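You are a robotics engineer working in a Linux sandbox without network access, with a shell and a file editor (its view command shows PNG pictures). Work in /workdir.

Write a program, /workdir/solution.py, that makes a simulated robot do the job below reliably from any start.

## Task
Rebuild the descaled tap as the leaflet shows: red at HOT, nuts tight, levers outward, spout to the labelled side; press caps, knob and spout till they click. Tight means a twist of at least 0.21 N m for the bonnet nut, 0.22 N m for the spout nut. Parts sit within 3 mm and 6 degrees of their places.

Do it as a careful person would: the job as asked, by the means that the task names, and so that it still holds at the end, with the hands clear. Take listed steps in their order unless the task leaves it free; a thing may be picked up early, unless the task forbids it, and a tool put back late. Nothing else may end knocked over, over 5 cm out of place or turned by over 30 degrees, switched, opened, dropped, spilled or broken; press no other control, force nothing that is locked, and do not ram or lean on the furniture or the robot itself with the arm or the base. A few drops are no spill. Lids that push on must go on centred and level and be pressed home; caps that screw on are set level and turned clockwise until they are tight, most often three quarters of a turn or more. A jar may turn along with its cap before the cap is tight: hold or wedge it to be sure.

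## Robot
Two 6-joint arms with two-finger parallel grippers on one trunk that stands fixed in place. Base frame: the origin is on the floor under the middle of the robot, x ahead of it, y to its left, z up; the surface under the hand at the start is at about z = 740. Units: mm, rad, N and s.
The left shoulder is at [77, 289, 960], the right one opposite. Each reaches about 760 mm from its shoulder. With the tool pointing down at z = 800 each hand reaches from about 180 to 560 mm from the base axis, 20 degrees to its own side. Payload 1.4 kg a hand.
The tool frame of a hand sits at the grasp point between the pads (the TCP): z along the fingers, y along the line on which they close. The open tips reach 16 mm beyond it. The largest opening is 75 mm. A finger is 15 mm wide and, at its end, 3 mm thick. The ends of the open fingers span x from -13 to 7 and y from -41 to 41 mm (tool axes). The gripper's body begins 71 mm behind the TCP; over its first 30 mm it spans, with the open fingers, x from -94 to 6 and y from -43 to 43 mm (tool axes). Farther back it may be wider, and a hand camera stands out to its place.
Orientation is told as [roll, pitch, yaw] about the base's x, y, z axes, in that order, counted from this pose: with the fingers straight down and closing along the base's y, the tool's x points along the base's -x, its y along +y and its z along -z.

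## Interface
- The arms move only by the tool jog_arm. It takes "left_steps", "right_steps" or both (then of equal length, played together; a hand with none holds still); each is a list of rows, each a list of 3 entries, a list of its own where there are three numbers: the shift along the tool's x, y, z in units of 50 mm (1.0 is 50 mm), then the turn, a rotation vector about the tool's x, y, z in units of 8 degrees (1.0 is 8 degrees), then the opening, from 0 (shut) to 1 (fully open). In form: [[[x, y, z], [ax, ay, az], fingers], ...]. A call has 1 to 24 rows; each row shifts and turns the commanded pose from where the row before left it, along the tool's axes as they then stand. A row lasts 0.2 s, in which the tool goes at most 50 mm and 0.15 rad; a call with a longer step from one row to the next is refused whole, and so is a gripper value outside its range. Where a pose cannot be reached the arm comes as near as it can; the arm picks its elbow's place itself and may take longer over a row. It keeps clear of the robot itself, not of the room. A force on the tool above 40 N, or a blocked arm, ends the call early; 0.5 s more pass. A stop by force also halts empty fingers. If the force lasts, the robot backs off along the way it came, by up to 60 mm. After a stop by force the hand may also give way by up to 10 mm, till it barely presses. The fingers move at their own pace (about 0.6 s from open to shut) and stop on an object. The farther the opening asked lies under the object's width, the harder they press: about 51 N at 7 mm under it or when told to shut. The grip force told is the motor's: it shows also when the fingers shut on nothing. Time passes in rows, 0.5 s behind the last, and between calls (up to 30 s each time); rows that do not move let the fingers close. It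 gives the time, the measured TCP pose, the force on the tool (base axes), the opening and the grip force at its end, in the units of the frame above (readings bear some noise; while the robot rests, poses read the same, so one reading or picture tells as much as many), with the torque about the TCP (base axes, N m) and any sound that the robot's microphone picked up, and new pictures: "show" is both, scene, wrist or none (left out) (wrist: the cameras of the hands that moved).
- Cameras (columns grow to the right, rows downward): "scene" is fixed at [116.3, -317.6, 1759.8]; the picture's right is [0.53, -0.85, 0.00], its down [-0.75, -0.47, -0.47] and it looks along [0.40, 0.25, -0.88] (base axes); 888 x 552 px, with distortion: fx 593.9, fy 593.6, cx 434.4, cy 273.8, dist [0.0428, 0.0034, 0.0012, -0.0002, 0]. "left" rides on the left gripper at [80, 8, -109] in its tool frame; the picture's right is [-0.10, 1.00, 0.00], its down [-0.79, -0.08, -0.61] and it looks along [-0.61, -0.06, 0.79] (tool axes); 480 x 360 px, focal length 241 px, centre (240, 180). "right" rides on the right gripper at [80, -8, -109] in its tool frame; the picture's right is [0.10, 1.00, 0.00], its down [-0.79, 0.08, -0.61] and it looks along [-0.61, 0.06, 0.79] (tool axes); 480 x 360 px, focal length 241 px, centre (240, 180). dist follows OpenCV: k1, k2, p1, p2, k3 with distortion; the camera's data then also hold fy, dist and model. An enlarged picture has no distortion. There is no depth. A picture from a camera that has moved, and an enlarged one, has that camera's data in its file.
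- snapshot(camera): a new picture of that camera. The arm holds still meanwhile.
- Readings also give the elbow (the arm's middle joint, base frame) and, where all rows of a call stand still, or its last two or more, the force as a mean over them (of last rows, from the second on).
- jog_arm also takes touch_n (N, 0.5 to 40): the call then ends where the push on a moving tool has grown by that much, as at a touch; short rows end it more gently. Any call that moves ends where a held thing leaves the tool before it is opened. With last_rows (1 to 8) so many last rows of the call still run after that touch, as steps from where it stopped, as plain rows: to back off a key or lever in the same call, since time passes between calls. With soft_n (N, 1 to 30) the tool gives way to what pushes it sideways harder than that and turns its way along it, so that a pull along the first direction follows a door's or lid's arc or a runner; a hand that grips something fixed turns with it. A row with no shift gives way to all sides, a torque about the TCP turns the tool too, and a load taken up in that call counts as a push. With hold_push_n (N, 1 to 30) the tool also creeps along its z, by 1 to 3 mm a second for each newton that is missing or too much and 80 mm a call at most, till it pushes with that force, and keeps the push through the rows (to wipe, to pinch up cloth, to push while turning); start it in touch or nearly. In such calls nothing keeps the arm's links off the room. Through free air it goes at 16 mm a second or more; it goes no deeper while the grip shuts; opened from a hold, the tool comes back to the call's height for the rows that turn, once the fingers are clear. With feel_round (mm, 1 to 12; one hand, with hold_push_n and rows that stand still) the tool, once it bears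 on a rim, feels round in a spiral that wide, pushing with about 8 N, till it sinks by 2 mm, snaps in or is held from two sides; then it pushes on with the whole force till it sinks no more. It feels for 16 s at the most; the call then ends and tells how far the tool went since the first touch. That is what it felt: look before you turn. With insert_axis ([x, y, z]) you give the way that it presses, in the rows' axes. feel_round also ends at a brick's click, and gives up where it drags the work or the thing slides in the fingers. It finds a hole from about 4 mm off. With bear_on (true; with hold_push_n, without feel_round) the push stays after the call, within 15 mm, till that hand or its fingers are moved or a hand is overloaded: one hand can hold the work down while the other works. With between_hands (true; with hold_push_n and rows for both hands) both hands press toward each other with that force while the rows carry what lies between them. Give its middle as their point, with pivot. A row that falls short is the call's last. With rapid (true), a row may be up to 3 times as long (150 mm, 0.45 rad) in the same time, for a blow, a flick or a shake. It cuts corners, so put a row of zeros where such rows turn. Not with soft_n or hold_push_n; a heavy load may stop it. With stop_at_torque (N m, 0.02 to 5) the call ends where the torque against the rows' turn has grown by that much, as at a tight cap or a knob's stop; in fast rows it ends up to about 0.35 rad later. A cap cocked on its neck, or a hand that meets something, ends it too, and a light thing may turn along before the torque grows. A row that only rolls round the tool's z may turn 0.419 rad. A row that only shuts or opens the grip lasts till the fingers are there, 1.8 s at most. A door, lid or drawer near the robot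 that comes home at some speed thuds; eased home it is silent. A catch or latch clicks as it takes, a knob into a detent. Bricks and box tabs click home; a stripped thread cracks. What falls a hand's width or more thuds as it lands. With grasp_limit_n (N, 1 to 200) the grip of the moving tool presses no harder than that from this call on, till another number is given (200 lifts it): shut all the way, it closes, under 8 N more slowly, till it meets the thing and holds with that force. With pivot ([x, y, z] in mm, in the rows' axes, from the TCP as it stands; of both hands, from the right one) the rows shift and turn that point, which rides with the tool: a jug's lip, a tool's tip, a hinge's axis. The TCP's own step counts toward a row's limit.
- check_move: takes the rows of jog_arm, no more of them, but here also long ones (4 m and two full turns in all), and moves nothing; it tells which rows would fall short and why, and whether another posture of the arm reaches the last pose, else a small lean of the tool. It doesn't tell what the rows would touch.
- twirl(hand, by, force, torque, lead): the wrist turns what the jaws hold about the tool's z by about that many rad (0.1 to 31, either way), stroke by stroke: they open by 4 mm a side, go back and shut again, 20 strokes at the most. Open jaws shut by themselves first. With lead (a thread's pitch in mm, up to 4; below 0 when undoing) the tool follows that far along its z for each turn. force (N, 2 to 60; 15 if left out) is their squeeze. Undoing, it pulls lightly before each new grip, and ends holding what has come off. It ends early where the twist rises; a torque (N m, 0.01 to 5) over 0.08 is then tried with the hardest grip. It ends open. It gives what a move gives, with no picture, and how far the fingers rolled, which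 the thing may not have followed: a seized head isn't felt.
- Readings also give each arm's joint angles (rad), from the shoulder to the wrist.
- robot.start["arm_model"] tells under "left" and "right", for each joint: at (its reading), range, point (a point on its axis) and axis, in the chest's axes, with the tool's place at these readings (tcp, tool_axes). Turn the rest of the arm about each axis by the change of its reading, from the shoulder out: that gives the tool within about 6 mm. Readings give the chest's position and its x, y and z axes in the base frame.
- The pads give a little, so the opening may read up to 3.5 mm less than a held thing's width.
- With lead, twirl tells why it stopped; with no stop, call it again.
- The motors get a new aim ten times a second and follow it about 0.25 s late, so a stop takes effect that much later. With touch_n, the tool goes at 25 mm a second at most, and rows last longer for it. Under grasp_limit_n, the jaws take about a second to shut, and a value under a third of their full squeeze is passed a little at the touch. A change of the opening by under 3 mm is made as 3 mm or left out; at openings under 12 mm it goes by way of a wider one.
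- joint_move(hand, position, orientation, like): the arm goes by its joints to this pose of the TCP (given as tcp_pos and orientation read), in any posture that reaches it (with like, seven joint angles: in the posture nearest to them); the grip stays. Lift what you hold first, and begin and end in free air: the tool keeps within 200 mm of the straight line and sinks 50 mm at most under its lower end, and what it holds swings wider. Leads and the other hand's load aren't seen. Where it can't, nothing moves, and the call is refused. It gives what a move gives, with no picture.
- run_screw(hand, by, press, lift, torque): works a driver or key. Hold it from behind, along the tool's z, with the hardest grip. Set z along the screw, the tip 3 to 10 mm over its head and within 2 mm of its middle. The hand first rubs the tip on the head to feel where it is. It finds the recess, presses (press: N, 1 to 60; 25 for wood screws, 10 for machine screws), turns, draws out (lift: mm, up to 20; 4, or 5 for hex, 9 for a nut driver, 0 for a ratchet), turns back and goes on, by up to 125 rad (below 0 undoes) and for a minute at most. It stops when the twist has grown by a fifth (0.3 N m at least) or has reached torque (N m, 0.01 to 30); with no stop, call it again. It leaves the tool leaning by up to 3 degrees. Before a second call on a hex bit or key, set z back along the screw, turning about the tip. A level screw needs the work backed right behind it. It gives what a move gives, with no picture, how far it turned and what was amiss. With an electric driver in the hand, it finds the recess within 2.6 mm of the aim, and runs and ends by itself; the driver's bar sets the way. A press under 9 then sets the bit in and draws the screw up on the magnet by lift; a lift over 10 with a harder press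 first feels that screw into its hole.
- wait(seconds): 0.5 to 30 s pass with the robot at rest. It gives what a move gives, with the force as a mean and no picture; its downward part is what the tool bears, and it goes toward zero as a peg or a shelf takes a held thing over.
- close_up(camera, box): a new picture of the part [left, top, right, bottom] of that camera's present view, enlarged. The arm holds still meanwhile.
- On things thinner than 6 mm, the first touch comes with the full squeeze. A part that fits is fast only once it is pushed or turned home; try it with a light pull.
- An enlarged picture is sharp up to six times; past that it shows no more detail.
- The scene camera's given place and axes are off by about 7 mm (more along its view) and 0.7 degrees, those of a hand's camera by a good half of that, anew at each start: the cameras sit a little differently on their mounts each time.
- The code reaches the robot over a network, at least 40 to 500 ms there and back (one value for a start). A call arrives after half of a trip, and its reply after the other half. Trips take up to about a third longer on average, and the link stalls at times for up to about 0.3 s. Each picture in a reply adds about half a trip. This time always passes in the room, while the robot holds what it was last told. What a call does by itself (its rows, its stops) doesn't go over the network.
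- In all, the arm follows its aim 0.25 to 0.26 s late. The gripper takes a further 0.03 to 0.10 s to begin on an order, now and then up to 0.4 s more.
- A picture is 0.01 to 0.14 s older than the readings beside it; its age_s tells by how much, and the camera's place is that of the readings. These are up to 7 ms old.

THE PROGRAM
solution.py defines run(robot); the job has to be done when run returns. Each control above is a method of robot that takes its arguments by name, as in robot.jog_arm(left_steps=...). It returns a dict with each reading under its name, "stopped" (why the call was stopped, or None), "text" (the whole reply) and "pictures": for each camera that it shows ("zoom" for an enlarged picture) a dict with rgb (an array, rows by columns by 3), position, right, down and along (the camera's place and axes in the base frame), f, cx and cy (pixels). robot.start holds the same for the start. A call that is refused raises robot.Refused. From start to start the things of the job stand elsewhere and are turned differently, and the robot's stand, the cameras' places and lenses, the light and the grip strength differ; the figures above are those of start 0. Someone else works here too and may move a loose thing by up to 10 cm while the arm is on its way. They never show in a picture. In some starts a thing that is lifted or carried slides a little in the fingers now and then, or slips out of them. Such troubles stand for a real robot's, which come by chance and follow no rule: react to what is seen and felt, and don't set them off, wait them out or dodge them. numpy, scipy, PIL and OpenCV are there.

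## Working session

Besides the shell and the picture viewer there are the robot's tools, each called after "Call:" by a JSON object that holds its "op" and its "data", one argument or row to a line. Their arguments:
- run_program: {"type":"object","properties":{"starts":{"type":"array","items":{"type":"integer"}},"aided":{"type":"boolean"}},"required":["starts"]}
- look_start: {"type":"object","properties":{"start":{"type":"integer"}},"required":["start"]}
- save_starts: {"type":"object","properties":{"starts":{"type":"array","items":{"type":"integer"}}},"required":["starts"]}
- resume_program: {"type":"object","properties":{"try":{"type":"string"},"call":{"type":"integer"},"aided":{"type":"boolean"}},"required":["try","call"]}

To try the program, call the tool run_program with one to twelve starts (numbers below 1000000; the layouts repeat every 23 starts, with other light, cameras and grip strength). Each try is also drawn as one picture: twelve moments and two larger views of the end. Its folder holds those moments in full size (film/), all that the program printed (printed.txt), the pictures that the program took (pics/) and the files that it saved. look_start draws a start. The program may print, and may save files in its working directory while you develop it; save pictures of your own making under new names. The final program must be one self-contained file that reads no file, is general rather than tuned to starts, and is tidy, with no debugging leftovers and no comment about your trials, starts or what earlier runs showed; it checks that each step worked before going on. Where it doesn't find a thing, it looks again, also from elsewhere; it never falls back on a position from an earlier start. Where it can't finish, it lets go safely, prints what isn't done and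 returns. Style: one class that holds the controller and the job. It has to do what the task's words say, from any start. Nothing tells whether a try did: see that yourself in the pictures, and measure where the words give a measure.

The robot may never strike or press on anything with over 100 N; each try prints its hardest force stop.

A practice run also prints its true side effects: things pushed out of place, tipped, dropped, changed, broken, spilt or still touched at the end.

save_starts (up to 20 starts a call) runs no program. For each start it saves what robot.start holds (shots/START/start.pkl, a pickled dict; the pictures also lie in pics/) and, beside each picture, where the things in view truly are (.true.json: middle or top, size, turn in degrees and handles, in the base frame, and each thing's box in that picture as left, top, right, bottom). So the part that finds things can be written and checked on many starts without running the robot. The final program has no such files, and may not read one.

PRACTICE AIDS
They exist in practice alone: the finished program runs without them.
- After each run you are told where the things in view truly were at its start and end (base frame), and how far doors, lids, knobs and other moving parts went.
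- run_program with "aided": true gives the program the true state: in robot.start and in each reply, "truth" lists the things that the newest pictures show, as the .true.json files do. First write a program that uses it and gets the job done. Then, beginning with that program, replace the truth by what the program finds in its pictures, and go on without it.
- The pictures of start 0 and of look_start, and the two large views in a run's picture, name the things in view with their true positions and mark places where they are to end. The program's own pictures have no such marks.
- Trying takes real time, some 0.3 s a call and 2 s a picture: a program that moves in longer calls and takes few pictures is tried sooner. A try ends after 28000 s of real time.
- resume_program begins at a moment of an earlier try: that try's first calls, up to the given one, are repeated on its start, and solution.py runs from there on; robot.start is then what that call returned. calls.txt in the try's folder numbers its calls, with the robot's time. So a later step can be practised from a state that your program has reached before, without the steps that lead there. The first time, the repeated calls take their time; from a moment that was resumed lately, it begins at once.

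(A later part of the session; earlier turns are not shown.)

View /workdir/m1.png

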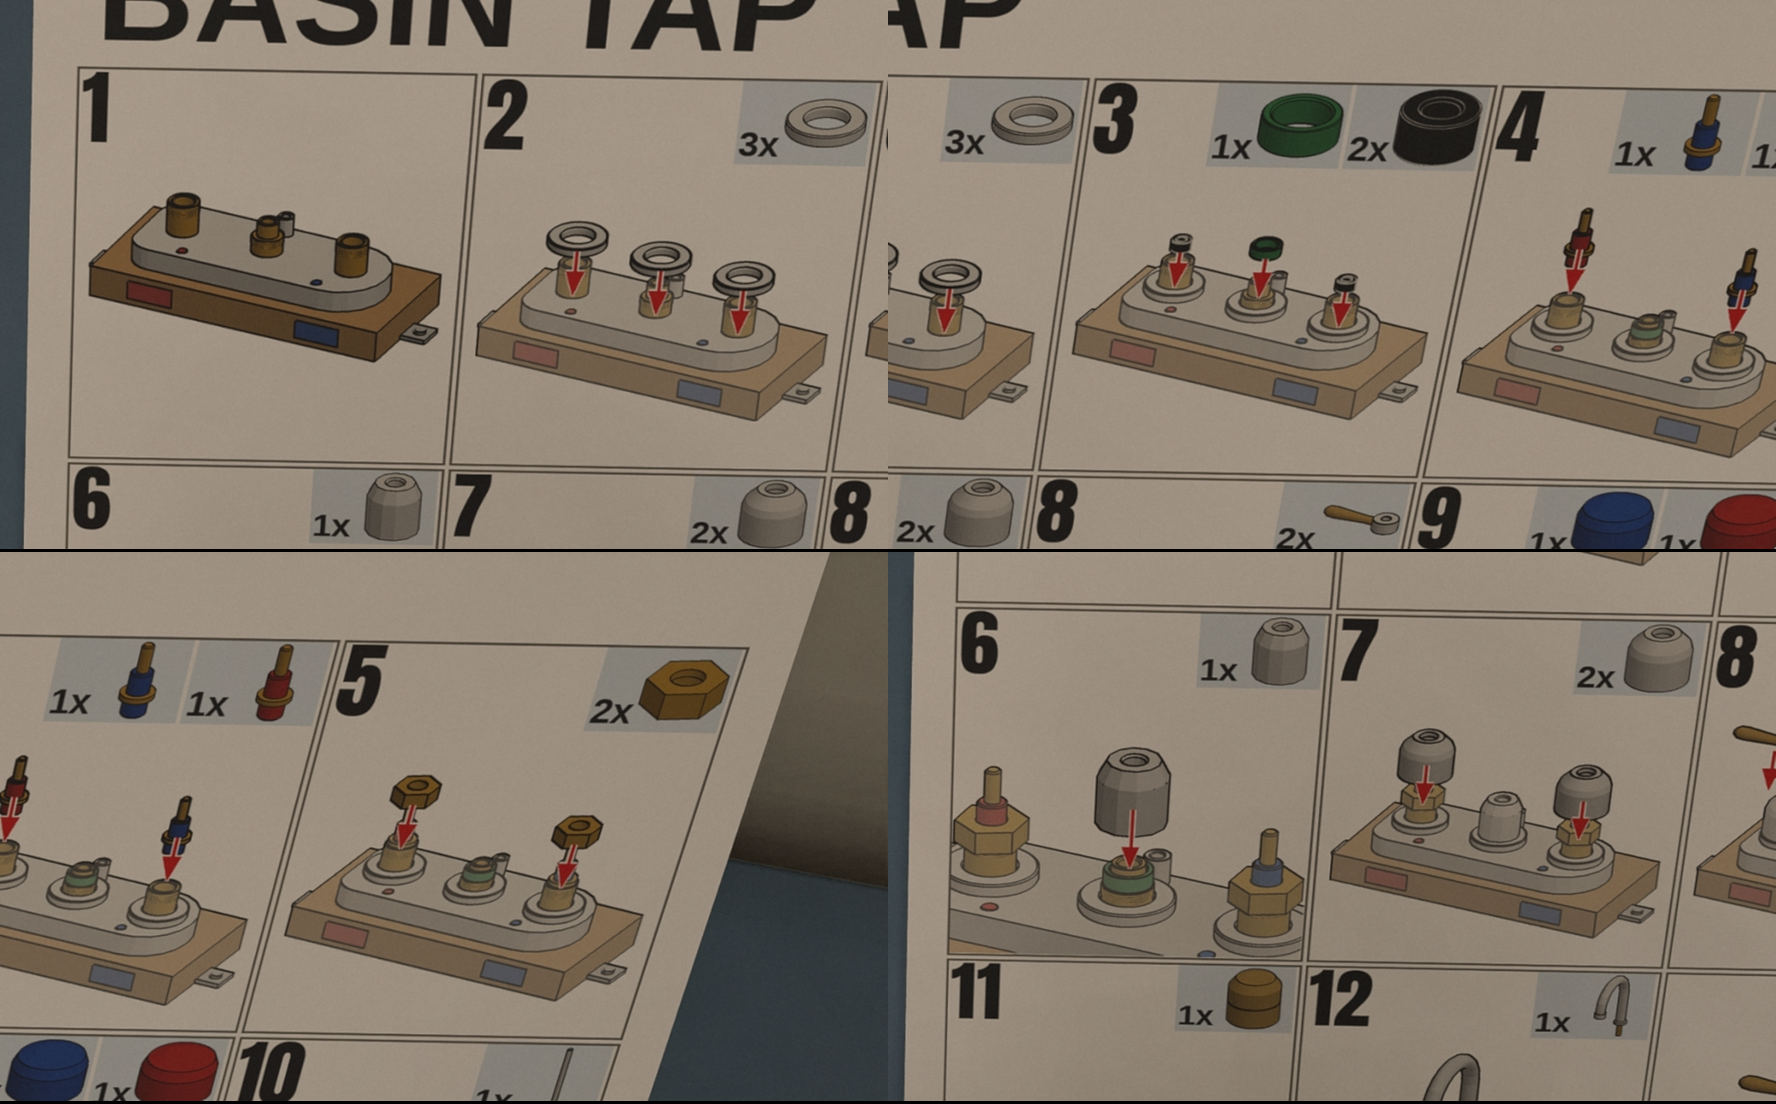

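View /workdir/m2.png

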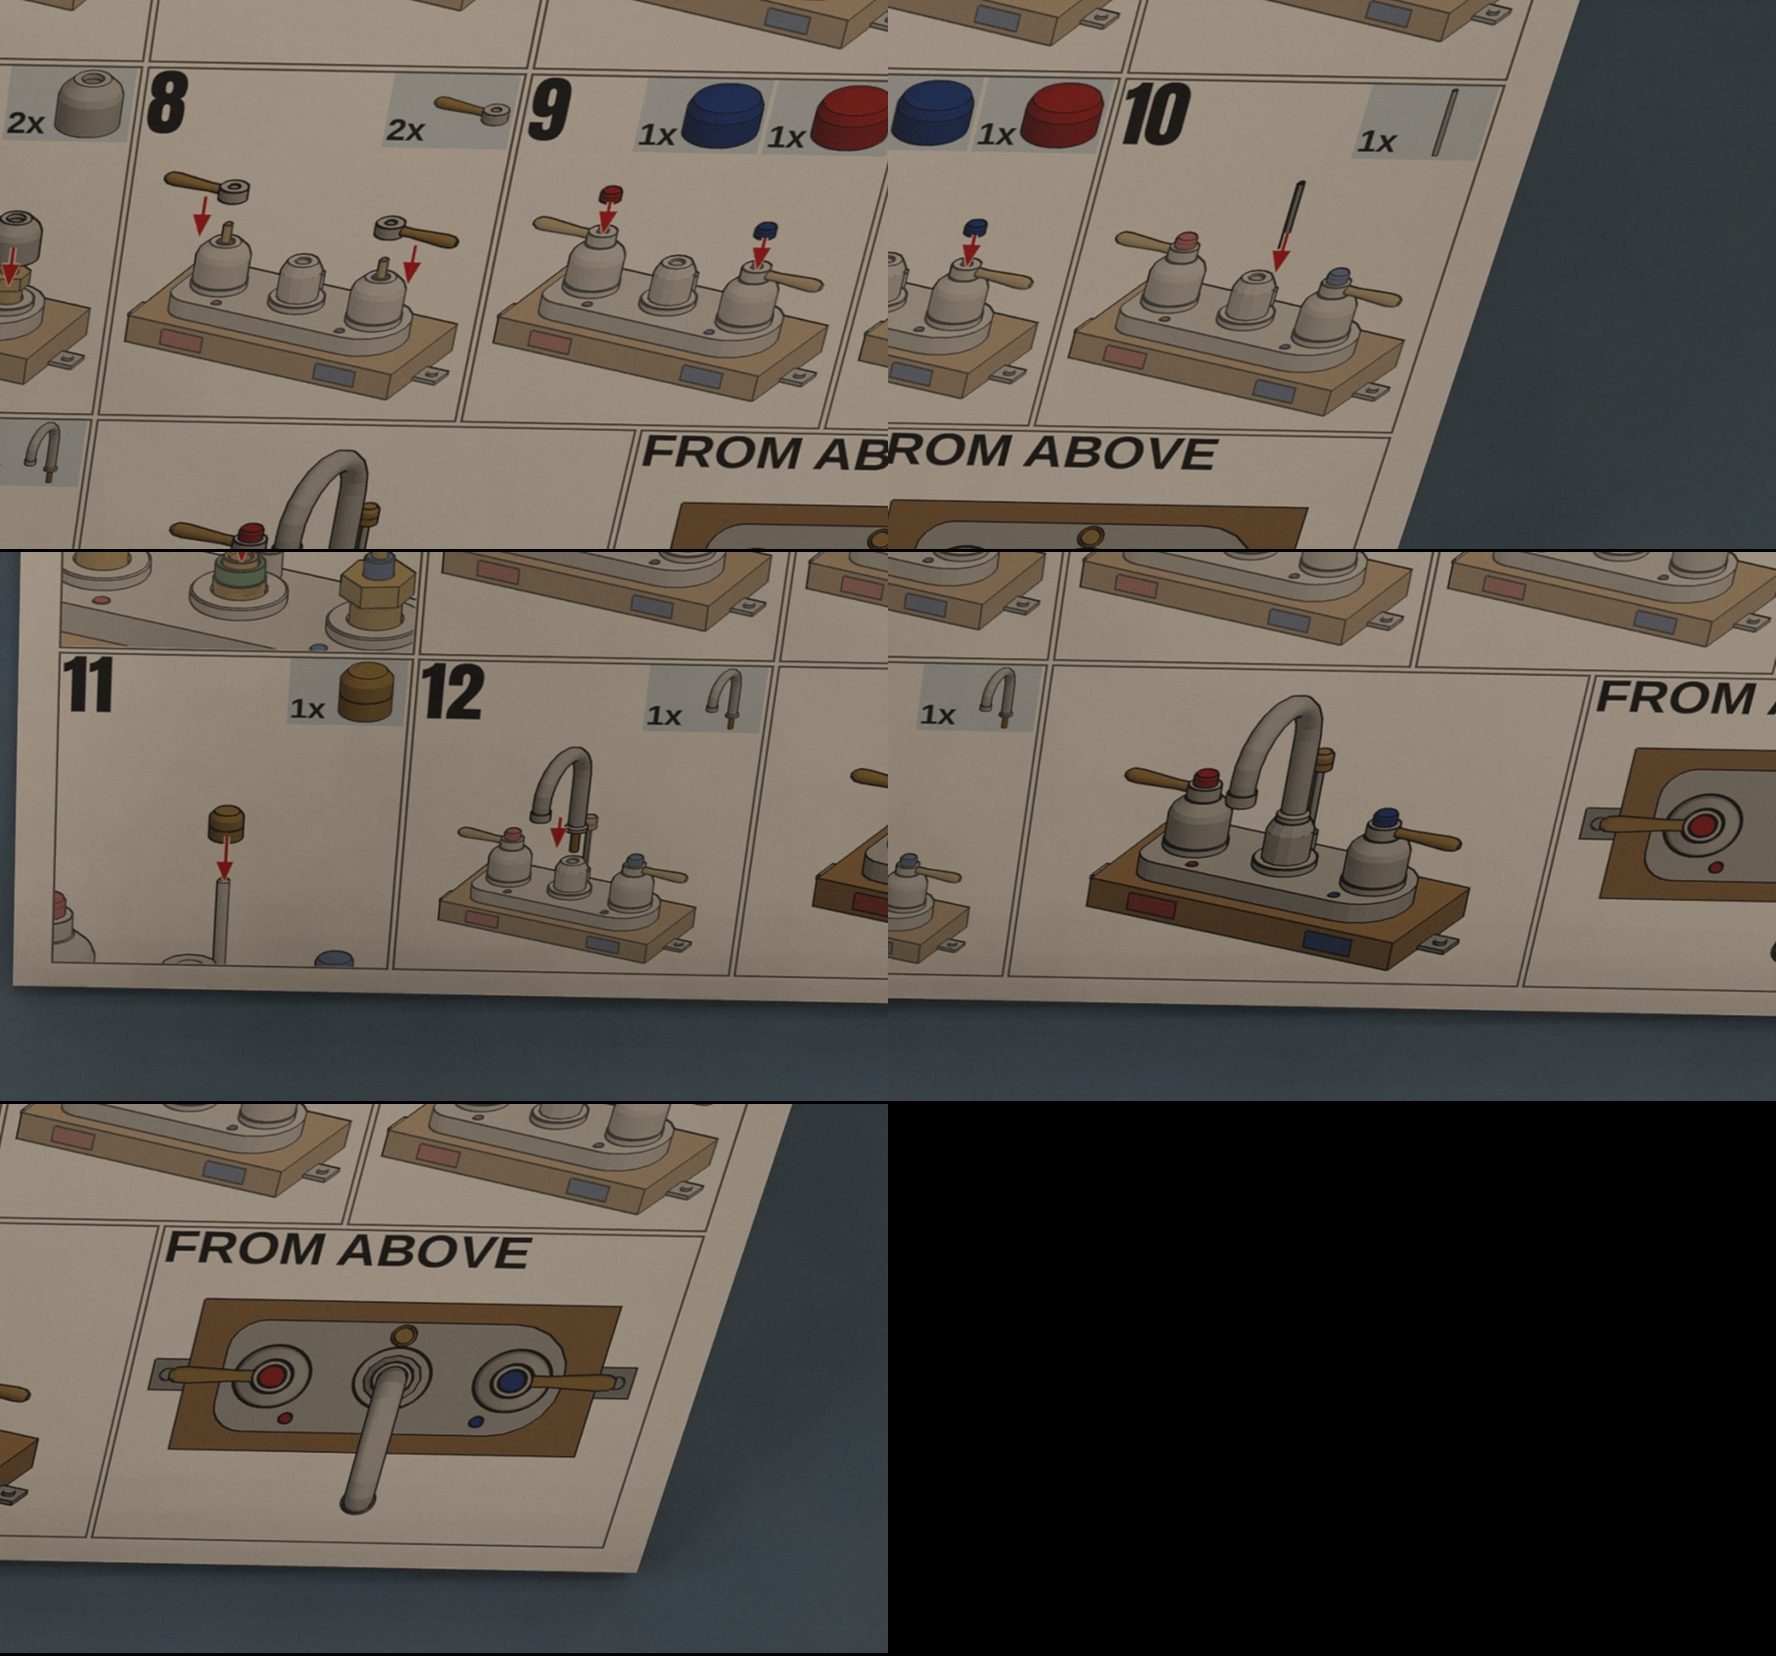

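View /workdir/m3.png

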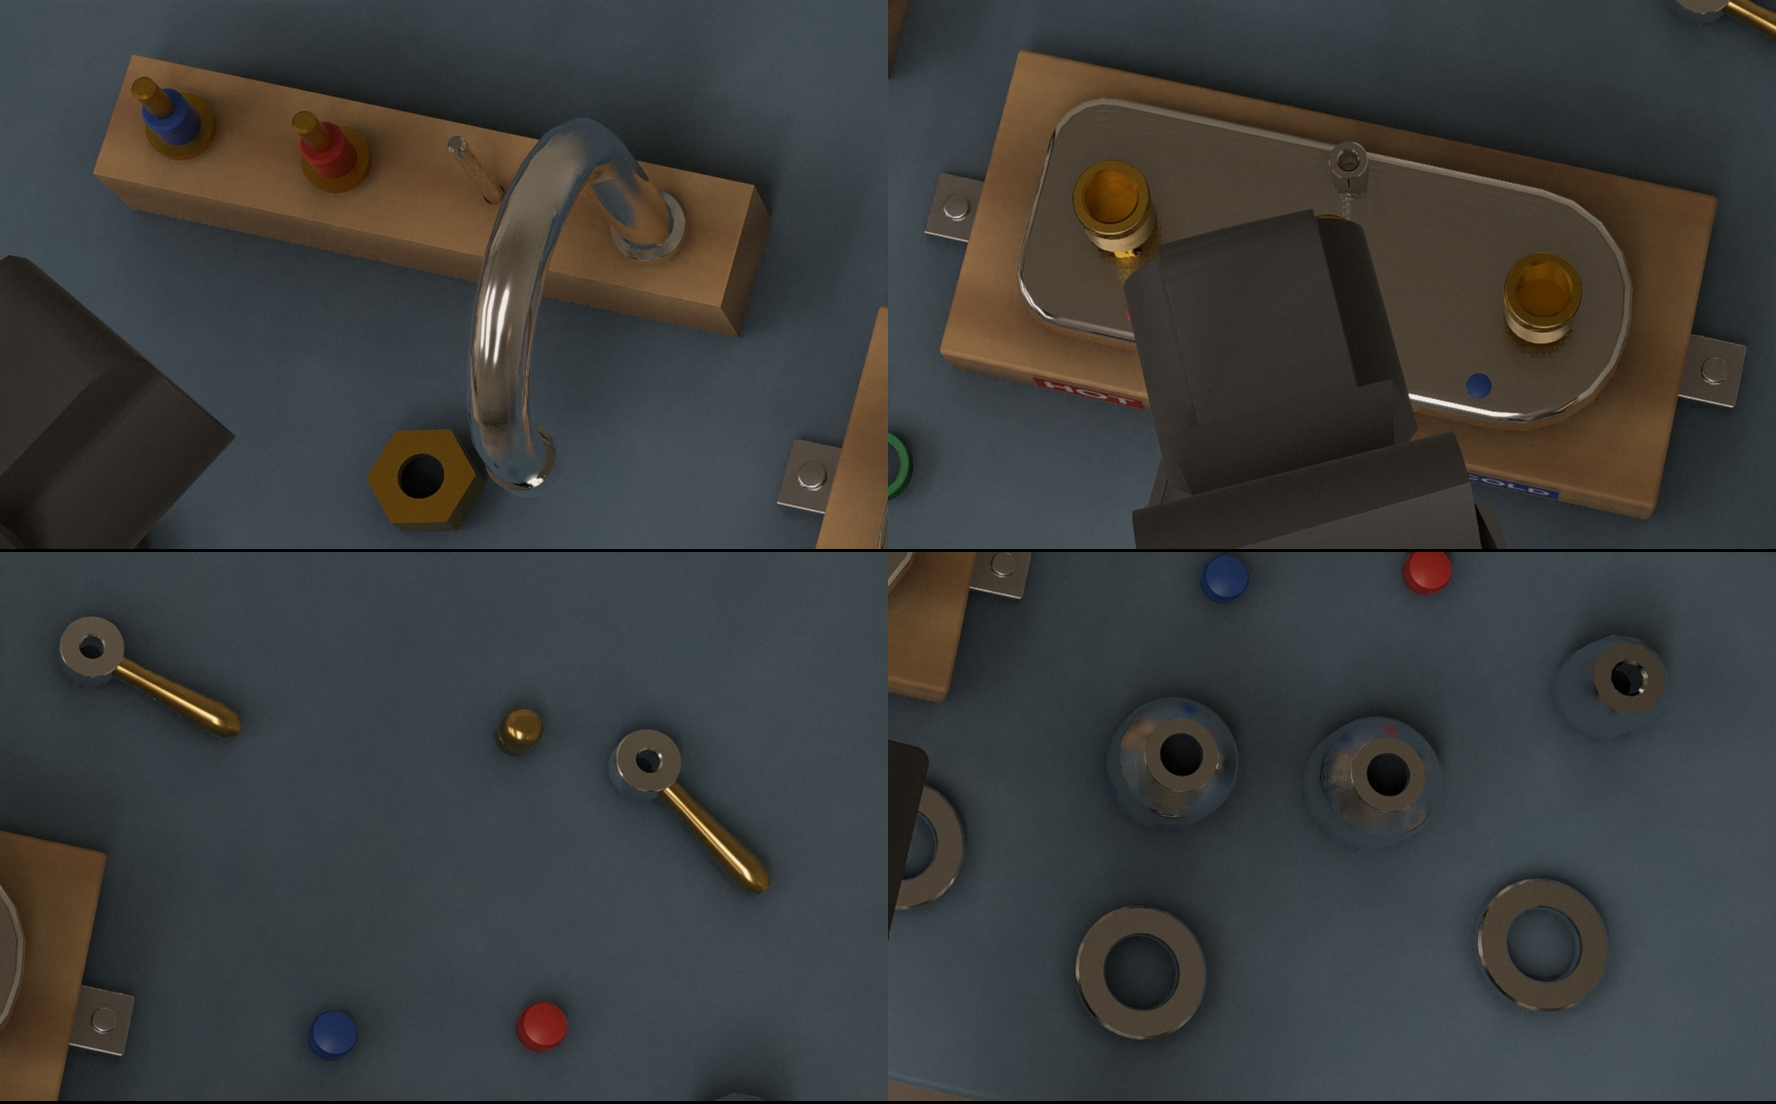

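```bash
cd /workdir && python3 -c "
import json,pickle,collections,numpy as np
D=collections.defaultdict(list)
for i in range(12):
    s=pickle.load(open(f'shots/{i}/start.pkl','rb'))
    t={}
    for c in ('scene','left','right'):
        for th in json.load(open(f'shots/{i}/pics/000_{c}.true.json'))['things']:
            t[(th['name'],tuple(th['centre']))]=th
    print(i,len(t),s['left_tcp_pos'],s['left_orientation'],s['right_tcp_pos'],s['right_orientation'],s['chest position'],s['chest axes'][0],s['pictures']['left']['f'],s['pictures']['right']['f'])
    for k,th in t.items(): D[k[0]].append(th['centre']+[th['yaw']]+th['size'])
for k,v in D.items():
    v=np.array(v); print(k,len(v),v.min(0),v.max(0))
print(D['lift rod']); print(D['red cartridge'])
"; python3 -c "
from PIL import Image
ims=[Image.open(f'shots/{i}/pics/000_scene.png') for i in (7,8,9,10,11)]
W,H=ims[0].size
m=Image.new('RGB',(W*2,H*3))
for i,im in enumerate(ims): m.paste(im,((i%2)*W,(i//2)*H))
m.paste(Image.open('shots/7/pics/000_left.png'),(W,2*H));m.paste(Image.open('shots/7/pics/000_right.png'),(W+440,2*H))
m.save('m.png')
"
```

```text
0 16 [313.9, 108.5, 989.4] [-0.019, -0.002, -0.012] [314.0, -112.1, 988.1] [0.017, -0.007, 0.016] [0.1, 0.1, 960.1] [1.0, -0.0004, 0.0] 240.9 240.9
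1 16 [261.4, 462.4, 1012.2] [0.014, 0.018, 0.014] [294.6, -155.4, 987.9] [0.014, -0.005, 0.01] [-0.0, -0.2, 960.0] [1.0, -0.0004, 0.0] 240.9 240.9
2 16 [306.1, 130.7, 988.8] [-0.021, -0.009, -0.014] [259.1, -468.2, 984.9] [-0.003, 0.017, -0.014] [-0.1, 0.1, 959.8] [1.0, -0.0004, 0.0] 240.9 240.9
3 16 [297.2, 148.8, 988.9] [-0.023, -0.002, -0.014] [268.8, -453.9, 1009.0] [-0.007, 0.009, -0.016] [-0.1, -0.1, 960.1] [1.0, -0.0004, 0.0] 240.9 240.9
4 16 [306.7, 145.4, 990.1] [0.001, -0.033, 0.023] [309.0, -145.1, 994.0] [0.003, -0.043, 0.005] [0.1, -0.1, 960.1] [1.0, -0.0004, 0.0] 240.9 240.9
5 16 [315.5, 112.1, 988.8] [0.0, -0.012, -0.013] [296.3, -153.4, 1028.1] [0.021, -0.01, 0.012] [0.3, 0.1, 960.1] [1.0, -0.0004, 0.0] 240.9 240.9
6 16 [297.8, 152.4, 988.4] [-0.014, -0.012, -0.016] [260.5, -462.3, 986.3] [0.0, 0.028, -0.019] [-0.1, 0.0, 960.2] [1.0, -0.0004, 0.0] 240.9 240.9
7 16 [304.2, 145.9, 988.4] [0.016, -0.021, -0.017] [271.5, -451.3, 1028.8] [-0.026, 0.0, -0.017] [0.1, 0.1, 960.0] [1.0, -0.0004, 0.0] 240.9 240.9
8 16 [259.5, 464.1, 984.8] [0.003, 0.024, 0.018] [267.1, -462.8, 985.3] [0.004, 0.002, -0.012] [-0.0, -0.1, 959.9] [1.0, -0.0004, 0.0] 240.9 240.9
9 16 [314.0, 116.0, 989.5] [-0.017, -0.009, -0.012] [264.0, -468.0, 990.4] [-0.018, 0.009, -0.016] [-0.1, -0.0, 960.1] [1.0, -0.0004, 0.0] 240.9 240.9
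10 16 [313.7, 120.6, 988.7] [0.0, -0.016, -0.016] [266.7, -459.2, 984.9] [0.007, 0.012, -0.014] [-0.1, 0.0, 960.1] [1.0, -0.0004, 0.0] 240.9 240.9
11 16 [300.7, 149.8, 988.2] [-0.003, -0.018, -0.016] [267.2, -465.6, 990.5] [-0.012, 0.0, -0.017] [-0.2, -0.1, 960.0] [1.0, -0.0004, 0.0] 240.9 240.9
trim ring 36 [ 363. -479.  744. -117.   49.   49.    8.] [ 439. -146.  744.  -58.   49.   49.    8.]
seat washer 24 [ 350.   21.  745. -129.   17.   17.   10.] [489. 237. 745. -57.  17.  17.  10.]
red cartridge 12 [585. 220. 791. -90.  23.  23.  54.] [585. 220. 791. -90.  23.  23.  54.]
valve bell 24 [ 387. -440.  761. -128.   47.   47.   42.] [ 587. -184.  761.  -72.   47.   47.   42.]
tap lever 24 [ 581. -469.  746. -128.   78.   25.   13.] [ 688. -234.  746.  -53.   78.   25.   13.]
blue cartridge 12 [585. 275. 791. -90.  23.  23.  54.] [585. 275. 791. -90.  23.  23.  54.]
spout seal 12 [ 356.  -52.  745. -110.   25.   25.   10.] [446. 162. 745. -57.  25.  25.  10.]
lift rod 12 [585. 165. 785. -90.   6.   6.  90.] [585. 165. 785. -90.   6.   6.  90.]
bonnet nut 24 [ 383.   64.  747. -130.   32.   37.   14.] [518. 291. 747. -80.  32.  37.  14.]
red index cap 12 [ 402. -404.  746. -109.   18.   18.   12.] [ 625. -241.  746.  -52.   18.   18.   12.]
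[[585.0, 165.0, 785.0, -90.0, 6.0, 6.0, 90.0], [585.0, 165.0, 785.0, -90.0, 6.0, 6.0, 90.0], [585.0, 165.0, 785.0, -90.0, 6.0, 6.0, 90.0], [585.0, 165.0, 785.0, -90.0, 6.0, 6.0, 90.0], [585.0, 165.0, 785.0, -90.0, 6.0, 6.0, 90.0], [585.0, 165.0, 785.0, -90.0, 6.0, 6.0, 90.0], [585.0, 165.0, 785.0, -90.0, 6.0, 6.0, 90.0], [585.0, 165.0, 785.0, -90.0, 6.0, 6.0, 90.0], [585.0, 165.0, 785.0, -90.0, 6.0, 6.0, 90.0], [585.0, 165.0, 785.0, -90.0, 6.0, 6.0, 90.0], [585.0, 165.0, 785.0, -90.0, 6.0, 6.0, 90.0], [585.0, 165.0, 785.0, -90.0, 6.0, 6.0, 90.0]]
[[585.0, 220.0, 791.0, -90.0, 23.0, 23.0, 54.0], [585.0, 220.0, 791.0, -90.0, 23.0, 23.0, 54.0], [585.0, 220.0, 791.0, -90.0, 23.0, 23.0, 54.0], [585.0, 220.0, 791.0, -90.0, 23.0, 23.0, 54.0], [585.0, 220.0, 791.0, -90.0, 23.0, 23.0, 54.0], [585.0, 220.0, 791.0, -90.0, 23.0, 23.0, 54.0], [585.0, 220.0, 791.0, -90.0, 23.0, 23.0, 54.0], [585.0, 220.0, 791.0, -90.0, 23.0, 23.0, 54.0], [585.0, 220.0, 791.0, -90.0, 23.0, 23.0, 54.0], [585.0, 220.0, 791.0, -90.0, 23.0, 23.0, 54.0], [585.0, 220.0, 791.0, -90.0, 23.0, 23.0, 54.0], [585.0, 220.0, 791.0, -90.0, 23.0, 23.0, 54.0]]
```

View /workdir/m.png

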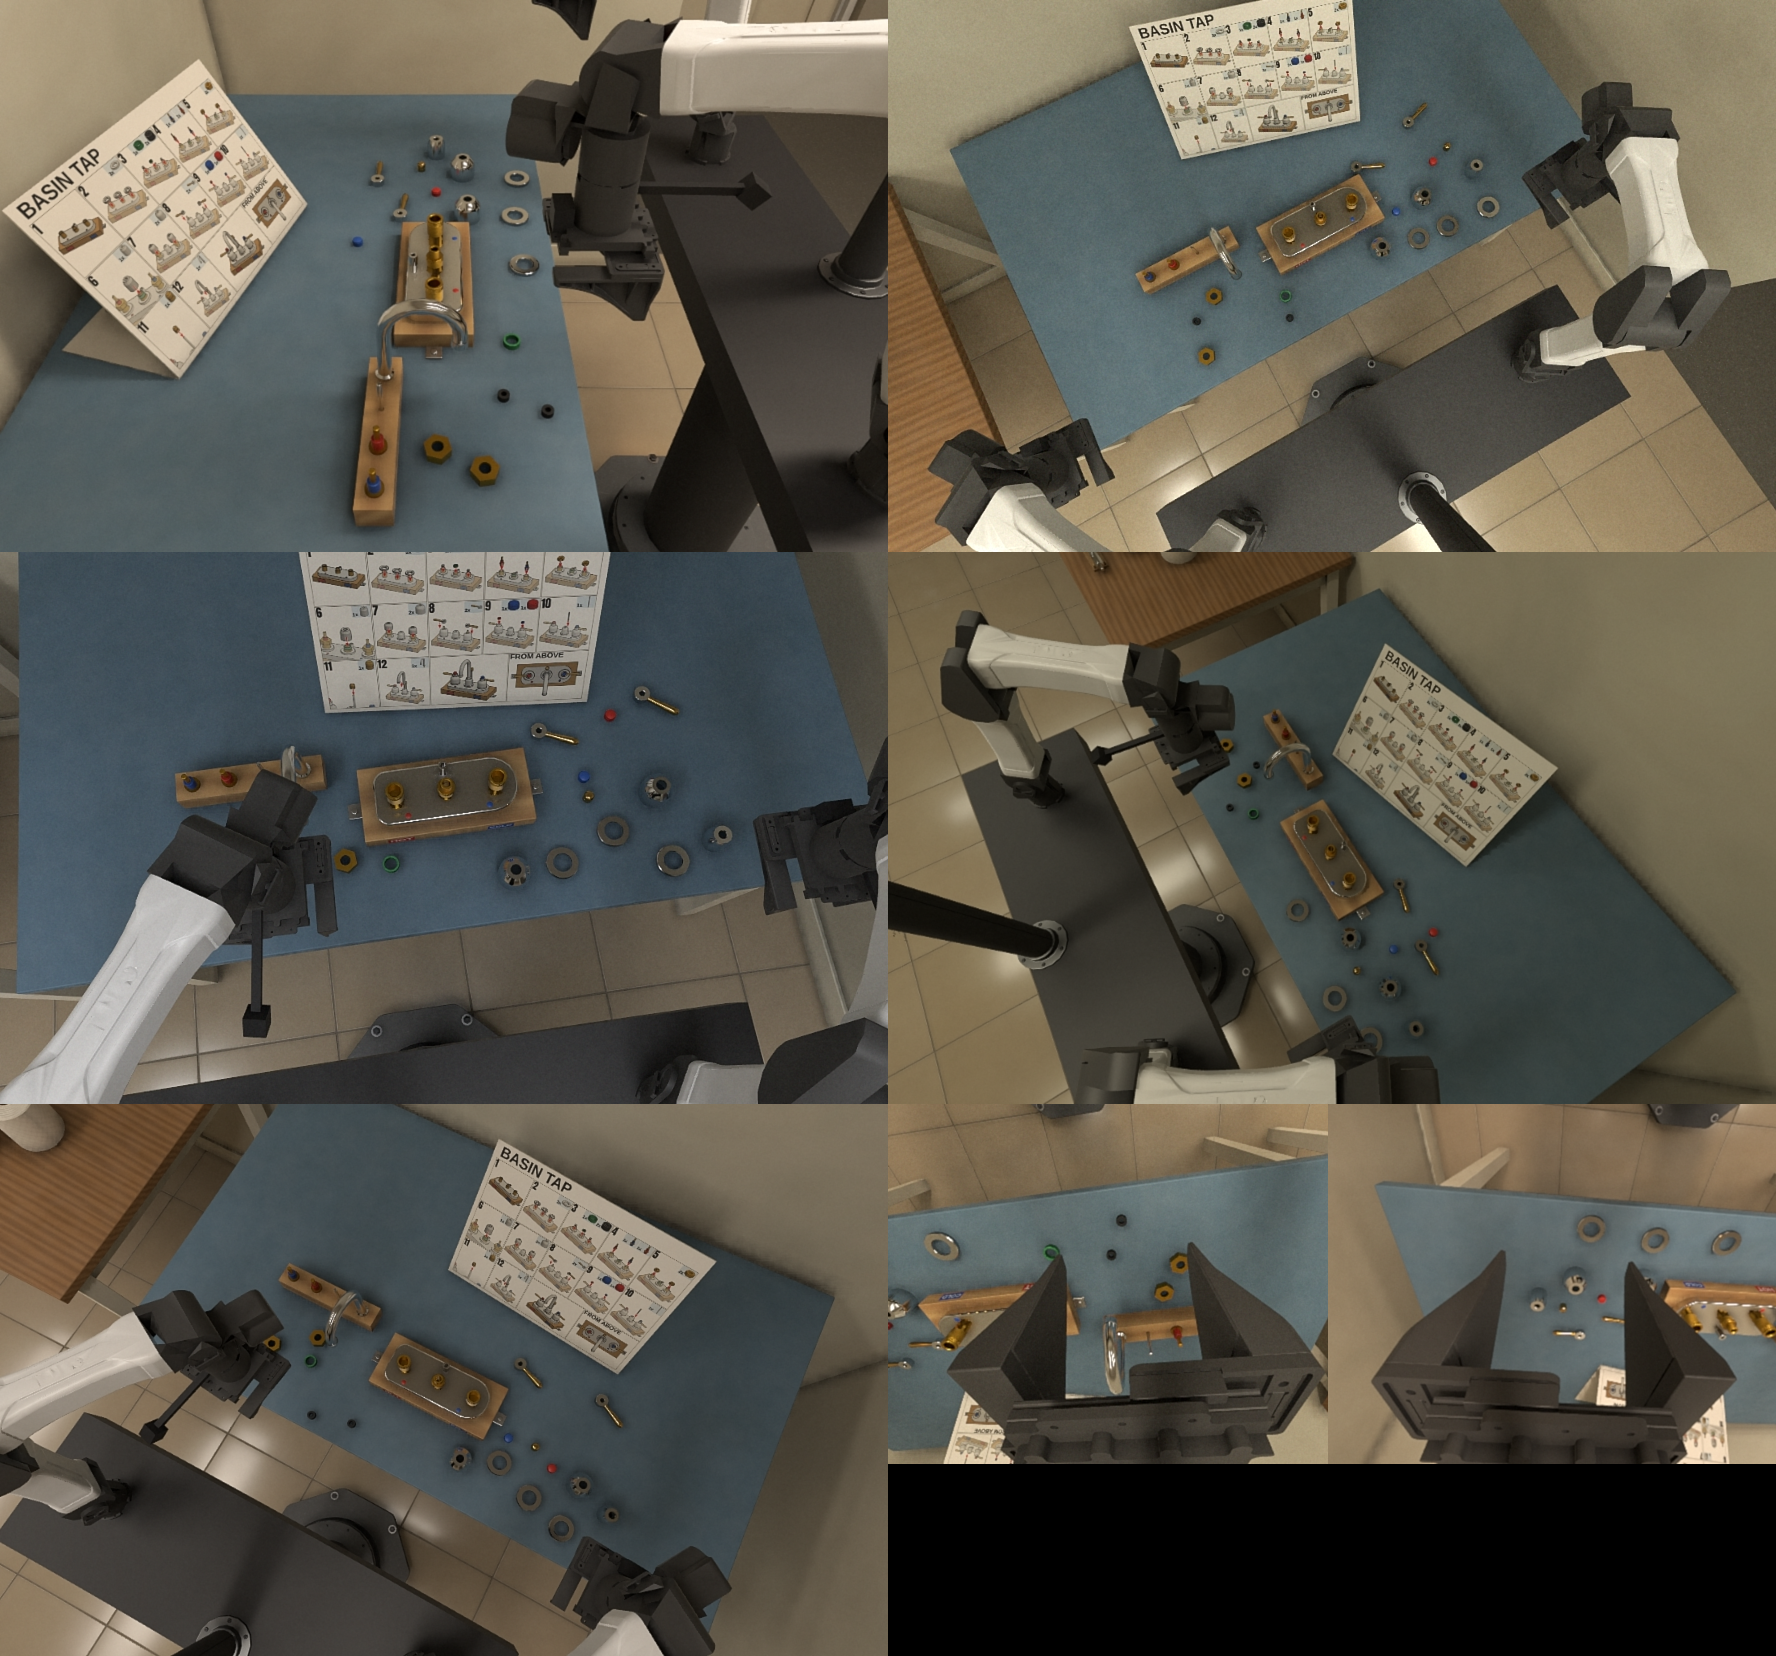

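```bash
mkdir -p /workdir/dev && cd /workdir && cat > dev/common.py <<'EOF'
import numpy as np, cv2, json, pickle
from PIL import Image
from scipy.spatial.transform import Rotation as Rot
def load_pic(path):
    path=path.replace('.png','')
    p=json.load(open(path+'.json')); p={k:(np.array(v) if isinstance(v,list) else v) for k,v in p.items()}
    p['rgb']=np.array(Image.open(path+'.png').convert('RGB')); return p
def ray(p,uv):
    uv=np.atleast_2d(np.array(uv,float))
    if 'dist' in p:
        K=np.array([[p['f'],0,p['cx']],[0,p.get('fy',p['f']),p['cy']],[0,0,1]])
        n=cv2.undistortPoints(uv[:,None],K,np.array(p['dist'],float))[:,0]
    else: n=(uv-[p['cx'],p['cy']])/p['f']
    return n[:,:1]*p['right']+n[:,1:]*p['down']+p['along']
def onz(p,uv,z):
    d=ray(p,uv); return p['position']+d*((z-p['position'][2])/d[:,2])[:,None]
def mosaic(ims,name,n=2,scale=1):
    ims=[Image.fromarray(i) if isinstance(i,np.ndarray) else (Image.open(i) if isinstance(i,str) else i) for i in ims]
    if scale!=1: ims=[i.resize((int(i.width*scale),int(i.height*scale)),Image.LANCZOS) for i in ims]
    W=max(i.width for i in ims);H=max(i.height for i in ims)
    m=Image.new('RGB',(W*n,H*((len(ims)+n-1)//n)))
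    for i,im in enumerate(ims): m.paste(im,((i%n)*W,(i//n)*H))
    m.save(name)
EOF
cat > /tmp/a.py <<'EOF'
import sys; sys.path.insert(0,'/workdir/dev')
from common import *
np.set_printoptions(precision=1,suppress=True)
pts={1:[(421,253),(484,302)],2:[(474,248),(459,298)],3:[(418,267),(450,326)],4:[(364,293),(465,314)],6:[(421,273),(474,324)],7:[(434,284),(434,219)],8:[(400,234),(464,201)],9:[(392,238),(497,224)],10:[(425,271),(462,328)],11:[(404,258),(476,288)]}
for i,v in pts.items():
    p=load_pic(f'shots/{i}/pics/000_scene'); P=onz(p,v,800); d=P[0]-P[1]
    print(i,P[0],P[1],P.mean(0),np.linalg.norm(d).round(1),np.degrees(np.arctan2(-d[0],d[1])).round(1),'L',np.hypot(P[:,0]-60,P[:,1]-300),'R',np.hypot(P[:,0]-60,P[:,1]+300))
for i in range(12):
    s=pickle.load(open(f'shots/{i}/start.pkl','rb')); m=s['arm_model']['left']; print(m['point'][0],m['point'][1],m['at'], np.round(np.linalg.norm(np.diff(np.array(m['point']+[m['tcp']]),axis=0),axis=1),1))
EOF
python3 /tmp/a.py
```

```text
1 [531.4 -10.9 800. ] [ 533.5 -164.3  800. ] [532.4 -87.6 800. ] 153.5 0.8 L [564.6 663.2] R [553.  492.6]
2 [511.3  -3.5 800. ] [ 513.3 -166.8  800. ] [512.3 -85.1 800. ] 163.3 0.7 L [543.8 650.7] R [540.  472.5]
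3 [533.4 -26.8 800. ] [ 530.7 -178.4  800. ] [ 532.1 -102.6  800. ] 151.6 -1.0 L [575.2 671.2] R [546.6 486.2]
4 [518.5 -29.1 800. ] [ 520.7 -180.9  800. ] [ 519.6 -105.   800. ] 151.8 0.8 L [564.4 666. ] R [532.5 475.8]
6 [530.5 -28.2 800. ] [ 533.3 -181.6  800. ] [ 531.9 -104.9  800. ] 153.4 1.1 L [573.7 675.2] R [543.4 487.9]
7 [505.7 -49.7 800. ] [ 507.1 -208.   800. ] [ 506.4 -128.9  800. ] 158.4 0.5 L [566.5 676.8] R [511.2 456.5]
8 [518.7 -27.  800. ] [ 518.2 -178.6  800. ] [ 518.4 -102.8  800. ] 151.6 -0.2 L [563.3 662.6] R [533.7 474. ]
9 [519.9 -28.4 800. ] [ 518.5 -188.5  800. ] [ 519.2 -108.5  800. ] 160.1 -0.5 L [565.1 670. ] R [534.1 471.8]
10 [519.3 -26.6 800. ] [ 520.9 -180.2  800. ] [ 520.1 -103.4  800. ] 153.5 0.6 L [563.6 665.6] R [534.5 476.2]
11 [519.5 -31.4 800. ] [ 530.  -182.5  800. ] [ 524.7 -106.9  800. ] 151.5 4.0 L [566.5 673.6] R [532.2 484.4]
[60.0, 300.0, -40.9] [76.9, 289.3, 0.0] [0.56461, 0.30823, 0.0, 1.43065, 1.39155, 1.55474, 0.55222] [ 45.5   0.  264.  252.3  83.9  53.  138.2]
[60.0, 300.0, -40.9] [76.8, 310.9, 0.0] [-0.57526, 0.09704, 0.0, 1.59942, 1.45264, 1.59157, -0.56043] [ 45.5   0.  264.  252.2  83.9  53.  138.2]
[60.0, 300.0, -40.9] [77.3, 290.0, 0.0] [0.52203, 0.22916, 0.0, 1.53397, 1.36048, 1.55648, 0.50876] [ 45.5   0.  264.  252.2  83.9  53.  138.1]
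[60.0, 300.0, -40.9] [77.7, 290.7, 0.0] [0.48468, 0.1693, 0.0, 1.6057, 1.35525, 1.55107, 0.47072] [ 45.5   0.  264.  252.2  83.9  52.9 138.2]
[60.0, 300.0, -40.9] [77.6, 290.5, 0.0] [0.4948, 0.19007, 0.0, 1.5708, 1.35246, 1.58808, 0.51714] [ 45.5   0.  264.  252.2  83.9  53.  138.2]
[60.0, 300.0, -40.9] [76.9, 289.3, 0.0] [0.56409, 0.30683, 0.0, 1.43292, 1.3919, 1.57638, 0.5517] [ 45.5   0.  264.  252.3  83.9  53.  138.2]
[60.0, 300.0, -40.9] [77.7, 290.7, 0.0] [0.48049, 0.1597, 0.0, 1.61757, 1.34705, 1.56364, 0.46478] [ 45.5   0.  264.  252.3  83.8  52.8 138.2]
[60.0, 300.0, -40.9] [77.5, 290.3, 0.0] [0.5044, 0.19967, 0.0, 1.56818, 1.36258, 1.59349, 0.4873] [ 45.5   0.  264.1 252.2  83.8  53.1 138.1]
[60.0, 300.0, -40.9] [76.7, 311.0, 0.0] [-0.58661, 0.10018, 0.0, 1.70519, 1.35455, 1.58685, -0.5688] [ 45.5   0.  264.  252.2  83.9  53.  138.2]
[60.0, 300.0, -40.9] [77.0, 289.5, 0.0] [0.54926, 0.28641, 0.0, 1.45752, 1.38108, 1.5598, 0.53756] [ 45.5   0.  264.  252.2  83.9  53.  138.2]
[60.0, 300.0, -40.9] [77.1, 289.6, 0.0] [0.54803, 0.2796, 0.0, 1.46782, 1.38108, 1.57813, 0.5332] [ 45.5   0.  264.  252.2  83.9  53.  138.2]
[60.0, 300.0, -40.9] [77.6, 290.6, 0.0] [0.48974, 0.17506, 0.0, 1.59907, 1.35054, 1.57568, 0.47438] [ 45.5   0.  264.  252.2  83.9  53.  138.3]
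```

```bash
cd /workdir && cat > dev/kin.py <<'EOF'
import numpy as np
from scipy.spatial.transform import Rotation as Rot
from scipy.optimize import least_squares
DOWN=np.diag([-1.,1,-1])
def pose_R(rpy): return Rot.from_euler('xyz',rpy).as_matrix()@DOWN
class Kin:
    def __init__(s,start,hand):
        m=start['arm_model'][hand]; k=[0,1,3,4,5,6]
        C=np.array(start['chest axes']).T; c=np.array(start['chest position'])
        s.at=np.array(m['at'])[k]; s.range=np.array(m['range'])[k]
        s.point=np.array(m['point'])[k]@C.T+c; s.axis=np.array(m['axis'])[k]@C.T
        s.axis/=np.linalg.norm(s.axis,axis=1)[:,None]
        s.tcp=C@np.array(m['tcp'])+c; s.R0=Rot.from_matrix(C@np.array(m['tool_axes']).T).as_matrix()
    def fk(s,q,full=False):
        R=np.eye(3);t=np.zeros(3);pts=[];axs=[]
        Rs=Rot.from_rotvec(s.axis*(q-s.at)[:,None]).as_matrix()
        for p,a,Ri in zip(s.point,s.axis,Rs):
            pts.append(R@p+t);axs.append(R@a)
            t=t+R@(p-Ri@p);R=R@Ri
        if full: return R@s.tcp+t,R@s.R0,np.array(pts),np.array(axs)
        return R@s.tcp+t,R@s.R0
    def ik(s,p,R,q0=None):
        def f(q):
            a,B=s.fk(q); return np.r_[a-p,200*Rot.from_matrix(B@R.T).as_rotvec()]
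        q0=s.at if q0 is None else q0
        r=least_squares(f,np.clip(q0,s.range[:,0]+1e-3,s.range[:,1]-1e-3),bounds=s.range.T)
        return r.x,np.linalg.norm(r.fun)
EOF
cat > /tmp/a.py <<'EOF'
import sys; sys.path.insert(0,'/workdir/dev')
from common import *; from kin import *
np.set_printoptions(precision=2,suppress=True,linewidth=200)
s=pickle.load(open('shots/0/start.pkl','rb'))
K={h:Kin(s,h) for h in('left','right')}
print(K['left'].fk(K['left'].at), pose_R(s['left_orientation']))
for name,p in [('Lpost',(520,-25,800)),('Lpost far',(533,-10,800)),('mid',(520,-101,810)),('Rpost',(520,-177,800))]:
  for h in ('left','right'):
    print(name,h)
    for yaw in range(-150,151,30):
        q,e=K[h].ik(np.array(p,float),pose_R([0,0,np.radians(yaw)]))
        print('  ',yaw,round(e,1),q)
EOF
python3 /tmp/a.py
```

```text
(array([314.04, 108.67, 989.5 ]), array([[-1.  ,  0.01,  0.  ],
       [ 0.01,  1.  , -0.02],
       [-0.  , -0.02, -1.  ]])) [[-1.    0.01  0.  ]
 [ 0.01  1.   -0.02]
 [-0.   -0.02 -1.  ]]
Lpost left
   -150 10.1 [ 0.69  1.42  0.24  1.44  1.57 -1.94]
   -120 24.4 [ 0.69  1.42  0.24  1.39  1.57 -1.42]
   -90 37.7 [ 0.68  1.42  0.24  1.34  1.57 -0.91]
   -60 46.7 [ 0.65  1.42  0.24  1.3   1.57 -0.41]
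   -30 49.0 [0.61 1.42 0.24 1.3  1.57 0.09]
   0 44.2 [0.57 1.42 0.24 1.31 1.57 0.59]
   30 33.4 [0.55 1.42 0.24 1.35 1.57 1.09]
   60 19.3 [0.54 1.42 0.24 1.41 1.57 1.6 ]
   90 12.4 [0.53 1.42 0.24 1.46 1.56 2.06]
   120 105.5 [0.44 1.43 0.24 1.48 1.43 2.06]
   150 198.8 [0.34 1.45 0.25 1.54 1.26 2.06]
Lpost right
   -150 182.4 [0.26 1.27 0.61 1.39 1.27 2.06]
   -120 89.9 [0.37 1.17 0.75 1.24 1.44 2.06]
   -90 0.0 [0.47 1.17 0.72 1.24 1.57 2.04]
   -60 4.5 [0.46 1.42 0.24 1.47 1.57 1.51]
   -30 18.2 [0.47 1.42 0.24 1.42 1.57 1.  ]
   0 28.2 [0.5  1.41 0.24 1.38 1.57 0.51]
   30 32.0 [0.54 1.41 0.24 1.36 1.57 0.01]
   60 28.6 [ 0.58  1.41  0.24  1.38  1.57 -0.48]
   90 19.0 [ 0.61  1.42  0.24  1.41  1.57 -0.97]
   120 5.3 [ 0.62  1.42  0.24  1.47  1.57 -1.48]
   150 0.0 [ 0.61  1.18  0.7   1.25  1.57 -2.  ]
Lpost far left
   -150 10.6 [ 0.65  1.42  0.24  1.44  1.57 -1.97]
   -120 24.9 [ 0.66  1.42  0.24  1.39  1.57 -1.45]
   -90 38.4 [ 0.64  1.42  0.24  1.34  1.57 -0.95]
   -60 47.7 [ 0.61  1.42  0.24  1.3   1.57 -0.45]
   -30 50.5 [0.58 1.42 0.24 1.29 1.57 0.05]
   0 46.2 [0.54 1.42 0.24 1.31 1.57 0.56]
   30 35.7 [0.51 1.42 0.24 1.35 1.57 1.06]
   60 21.7 [0.5  1.42 0.24 1.4  1.57 1.56]
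   90 9.3 [0.51 1.42 0.24 1.45 1.56 2.06]
   120 99.4 [0.41 1.43 0.24 1.47 1.44 2.06]
   150 193.0 [0.31 1.45 0.24 1.53 1.27 2.06]
Lpost far right
   -150 186.2 [0.28 1.43 0.28 1.54 1.28 2.06]
   -120 93.0 [0.39 1.43 0.24 1.5  1.44 2.06]
   -90 2.0 [0.48 1.42 0.24 1.48 1.57 2.05]
   -60 16.0 [0.47 1.42 0.24 1.42 1.57 1.53]
   -30 29.9 [0.48 1.42 0.24 1.37 1.57 1.02]
   0 40.0 [0.51 1.42 0.24 1.33 1.57 0.52]
   30 44.0 [0.55 1.42 0.24 1.32 1.57 0.02]
   60 40.7 [ 0.59  1.42  0.24  1.33  1.57 -0.47]
   90 31.1 [ 0.62  1.42  0.24  1.36  1.57 -0.97]
   120 17.5 [ 0.63  1.42  0.24  1.42  1.57 -1.48]
   150 3.3 [ 0.62  1.42  0.24  1.47  1.57 -2.  ]
mid left
   -150 43.1 [ 0.79  1.41  0.24  1.32  1.57 -1.86]
   -120 57.6 [ 0.79  1.41  0.24  1.27  1.57 -1.35]
   -90 70.3 [ 0.77  1.41  0.24  1.22  1.57 -0.84]
   -60 78.2 [ 0.74  1.41  0.24  1.19  1.57 -0.32]
   -30 79.1 [0.7  1.41 0.24 1.19 1.57 0.19]
   0 72.9 [0.67 1.41 0.24 1.21 1.57 0.7 ]
   30 61.2 [0.65 1.41 0.24 1.26 1.57 1.21]
   60 46.9 [0.65 1.41 0.24 1.31 1.57 1.73]
   90 48.1 [0.62 1.42 0.24 1.35 1.53 2.06]
   120 132.2 [0.54 1.42 0.24 1.37 1.42 2.06]
   150 225.5 [0.45 1.44 0.24 1.44 1.27 2.06]
mid right
   -150 156.5 [0.13 0.99 1.1  1.14 1.32 2.06]
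   -120 64.7 [0.25 0.95 1.13 1.07 1.47 2.06]
   -90 0.0 [0.33 0.98 1.05 1.11 1.57 1.9 ]
   -60 0.0 [0.32 1.12 0.8  1.23 1.57 1.37]
   -30 0.2 [0.34 1.4  0.24 1.51 1.57 0.86]
   0 8.8 [0.38 1.39 0.24 1.47 1.57 0.38]
   30 10.8 [ 0.42  1.39  0.24  1.47  1.57 -0.11]
   60 5.7 [ 0.46  1.39  0.24  1.48  1.57 -0.59]
   90 0.0 [ 0.49  1.22  0.59  1.33  1.57 -1.08]
   120 0.0 [ 0.5   1.05  0.92  1.17  1.57 -1.6 ]
   150 12.9 [ 0.5   0.95  1.12  1.07  1.59 -2.06]
Rpost left
   -150 77.6 [ 0.87  1.45  0.24  1.16  1.57 -1.8 ]
   -120 91.9 [ 0.87  1.45  0.24  1.1   1.57 -1.29]
   -90 104.0 [ 0.85  1.44  0.24  1.06  1.57 -0.77]
   -60 110.8 [ 0.82  1.44  0.24  1.03  1.57 -0.25]
   -30 110.5 [0.79 1.44 0.24 1.04 1.57 0.28]
   0 103.3 [0.76 1.44 0.24 1.06 1.57 0.81]
   30 91.0 [0.74 1.45 0.24 1.11 1.57 1.32]
   60 76.6 [0.74 1.45 0.24 1.16 1.57 1.84]
   90 84.8 [0.71 1.45 0.24 1.19 1.53 2.06]
   120 162.1 [0.64 1.46 0.24 1.21 1.46 2.06]
   150 253.8 [0.56 1.47 0.24 1.27 1.33 2.06]
Rpost right
   -150 128.7 [0.01 0.87 1.35 0.98 1.36 2.06]
   -120 37.6 [0.13 0.85 1.34 0.95 1.51 2.06]
   -90 0.0 [0.17 0.91 1.23 1.   1.57 1.74]
   -60 0.0 [0.17 1.01 1.03 1.09 1.57 1.22]
   -30 0.0 [0.2  1.13 0.82 1.2  1.57 0.72]
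   0 0.0 [0.24 1.21 0.65 1.28 1.57 0.24]
   30 0.0 [ 0.28  1.21  0.65  1.28  1.57 -0.24]
   60 0.0 [ 0.32  1.13  0.82  1.2   1.57 -0.72]
   90 0.0 [ 0.35  1.01  1.03  1.09  1.57 -1.22]
   120 0.0 [ 0.35  0.91  1.23  1.    1.57 -1.74]
   150 37.8 [ 0.39  0.85  1.35  0.95  1.63 -2.06]
```

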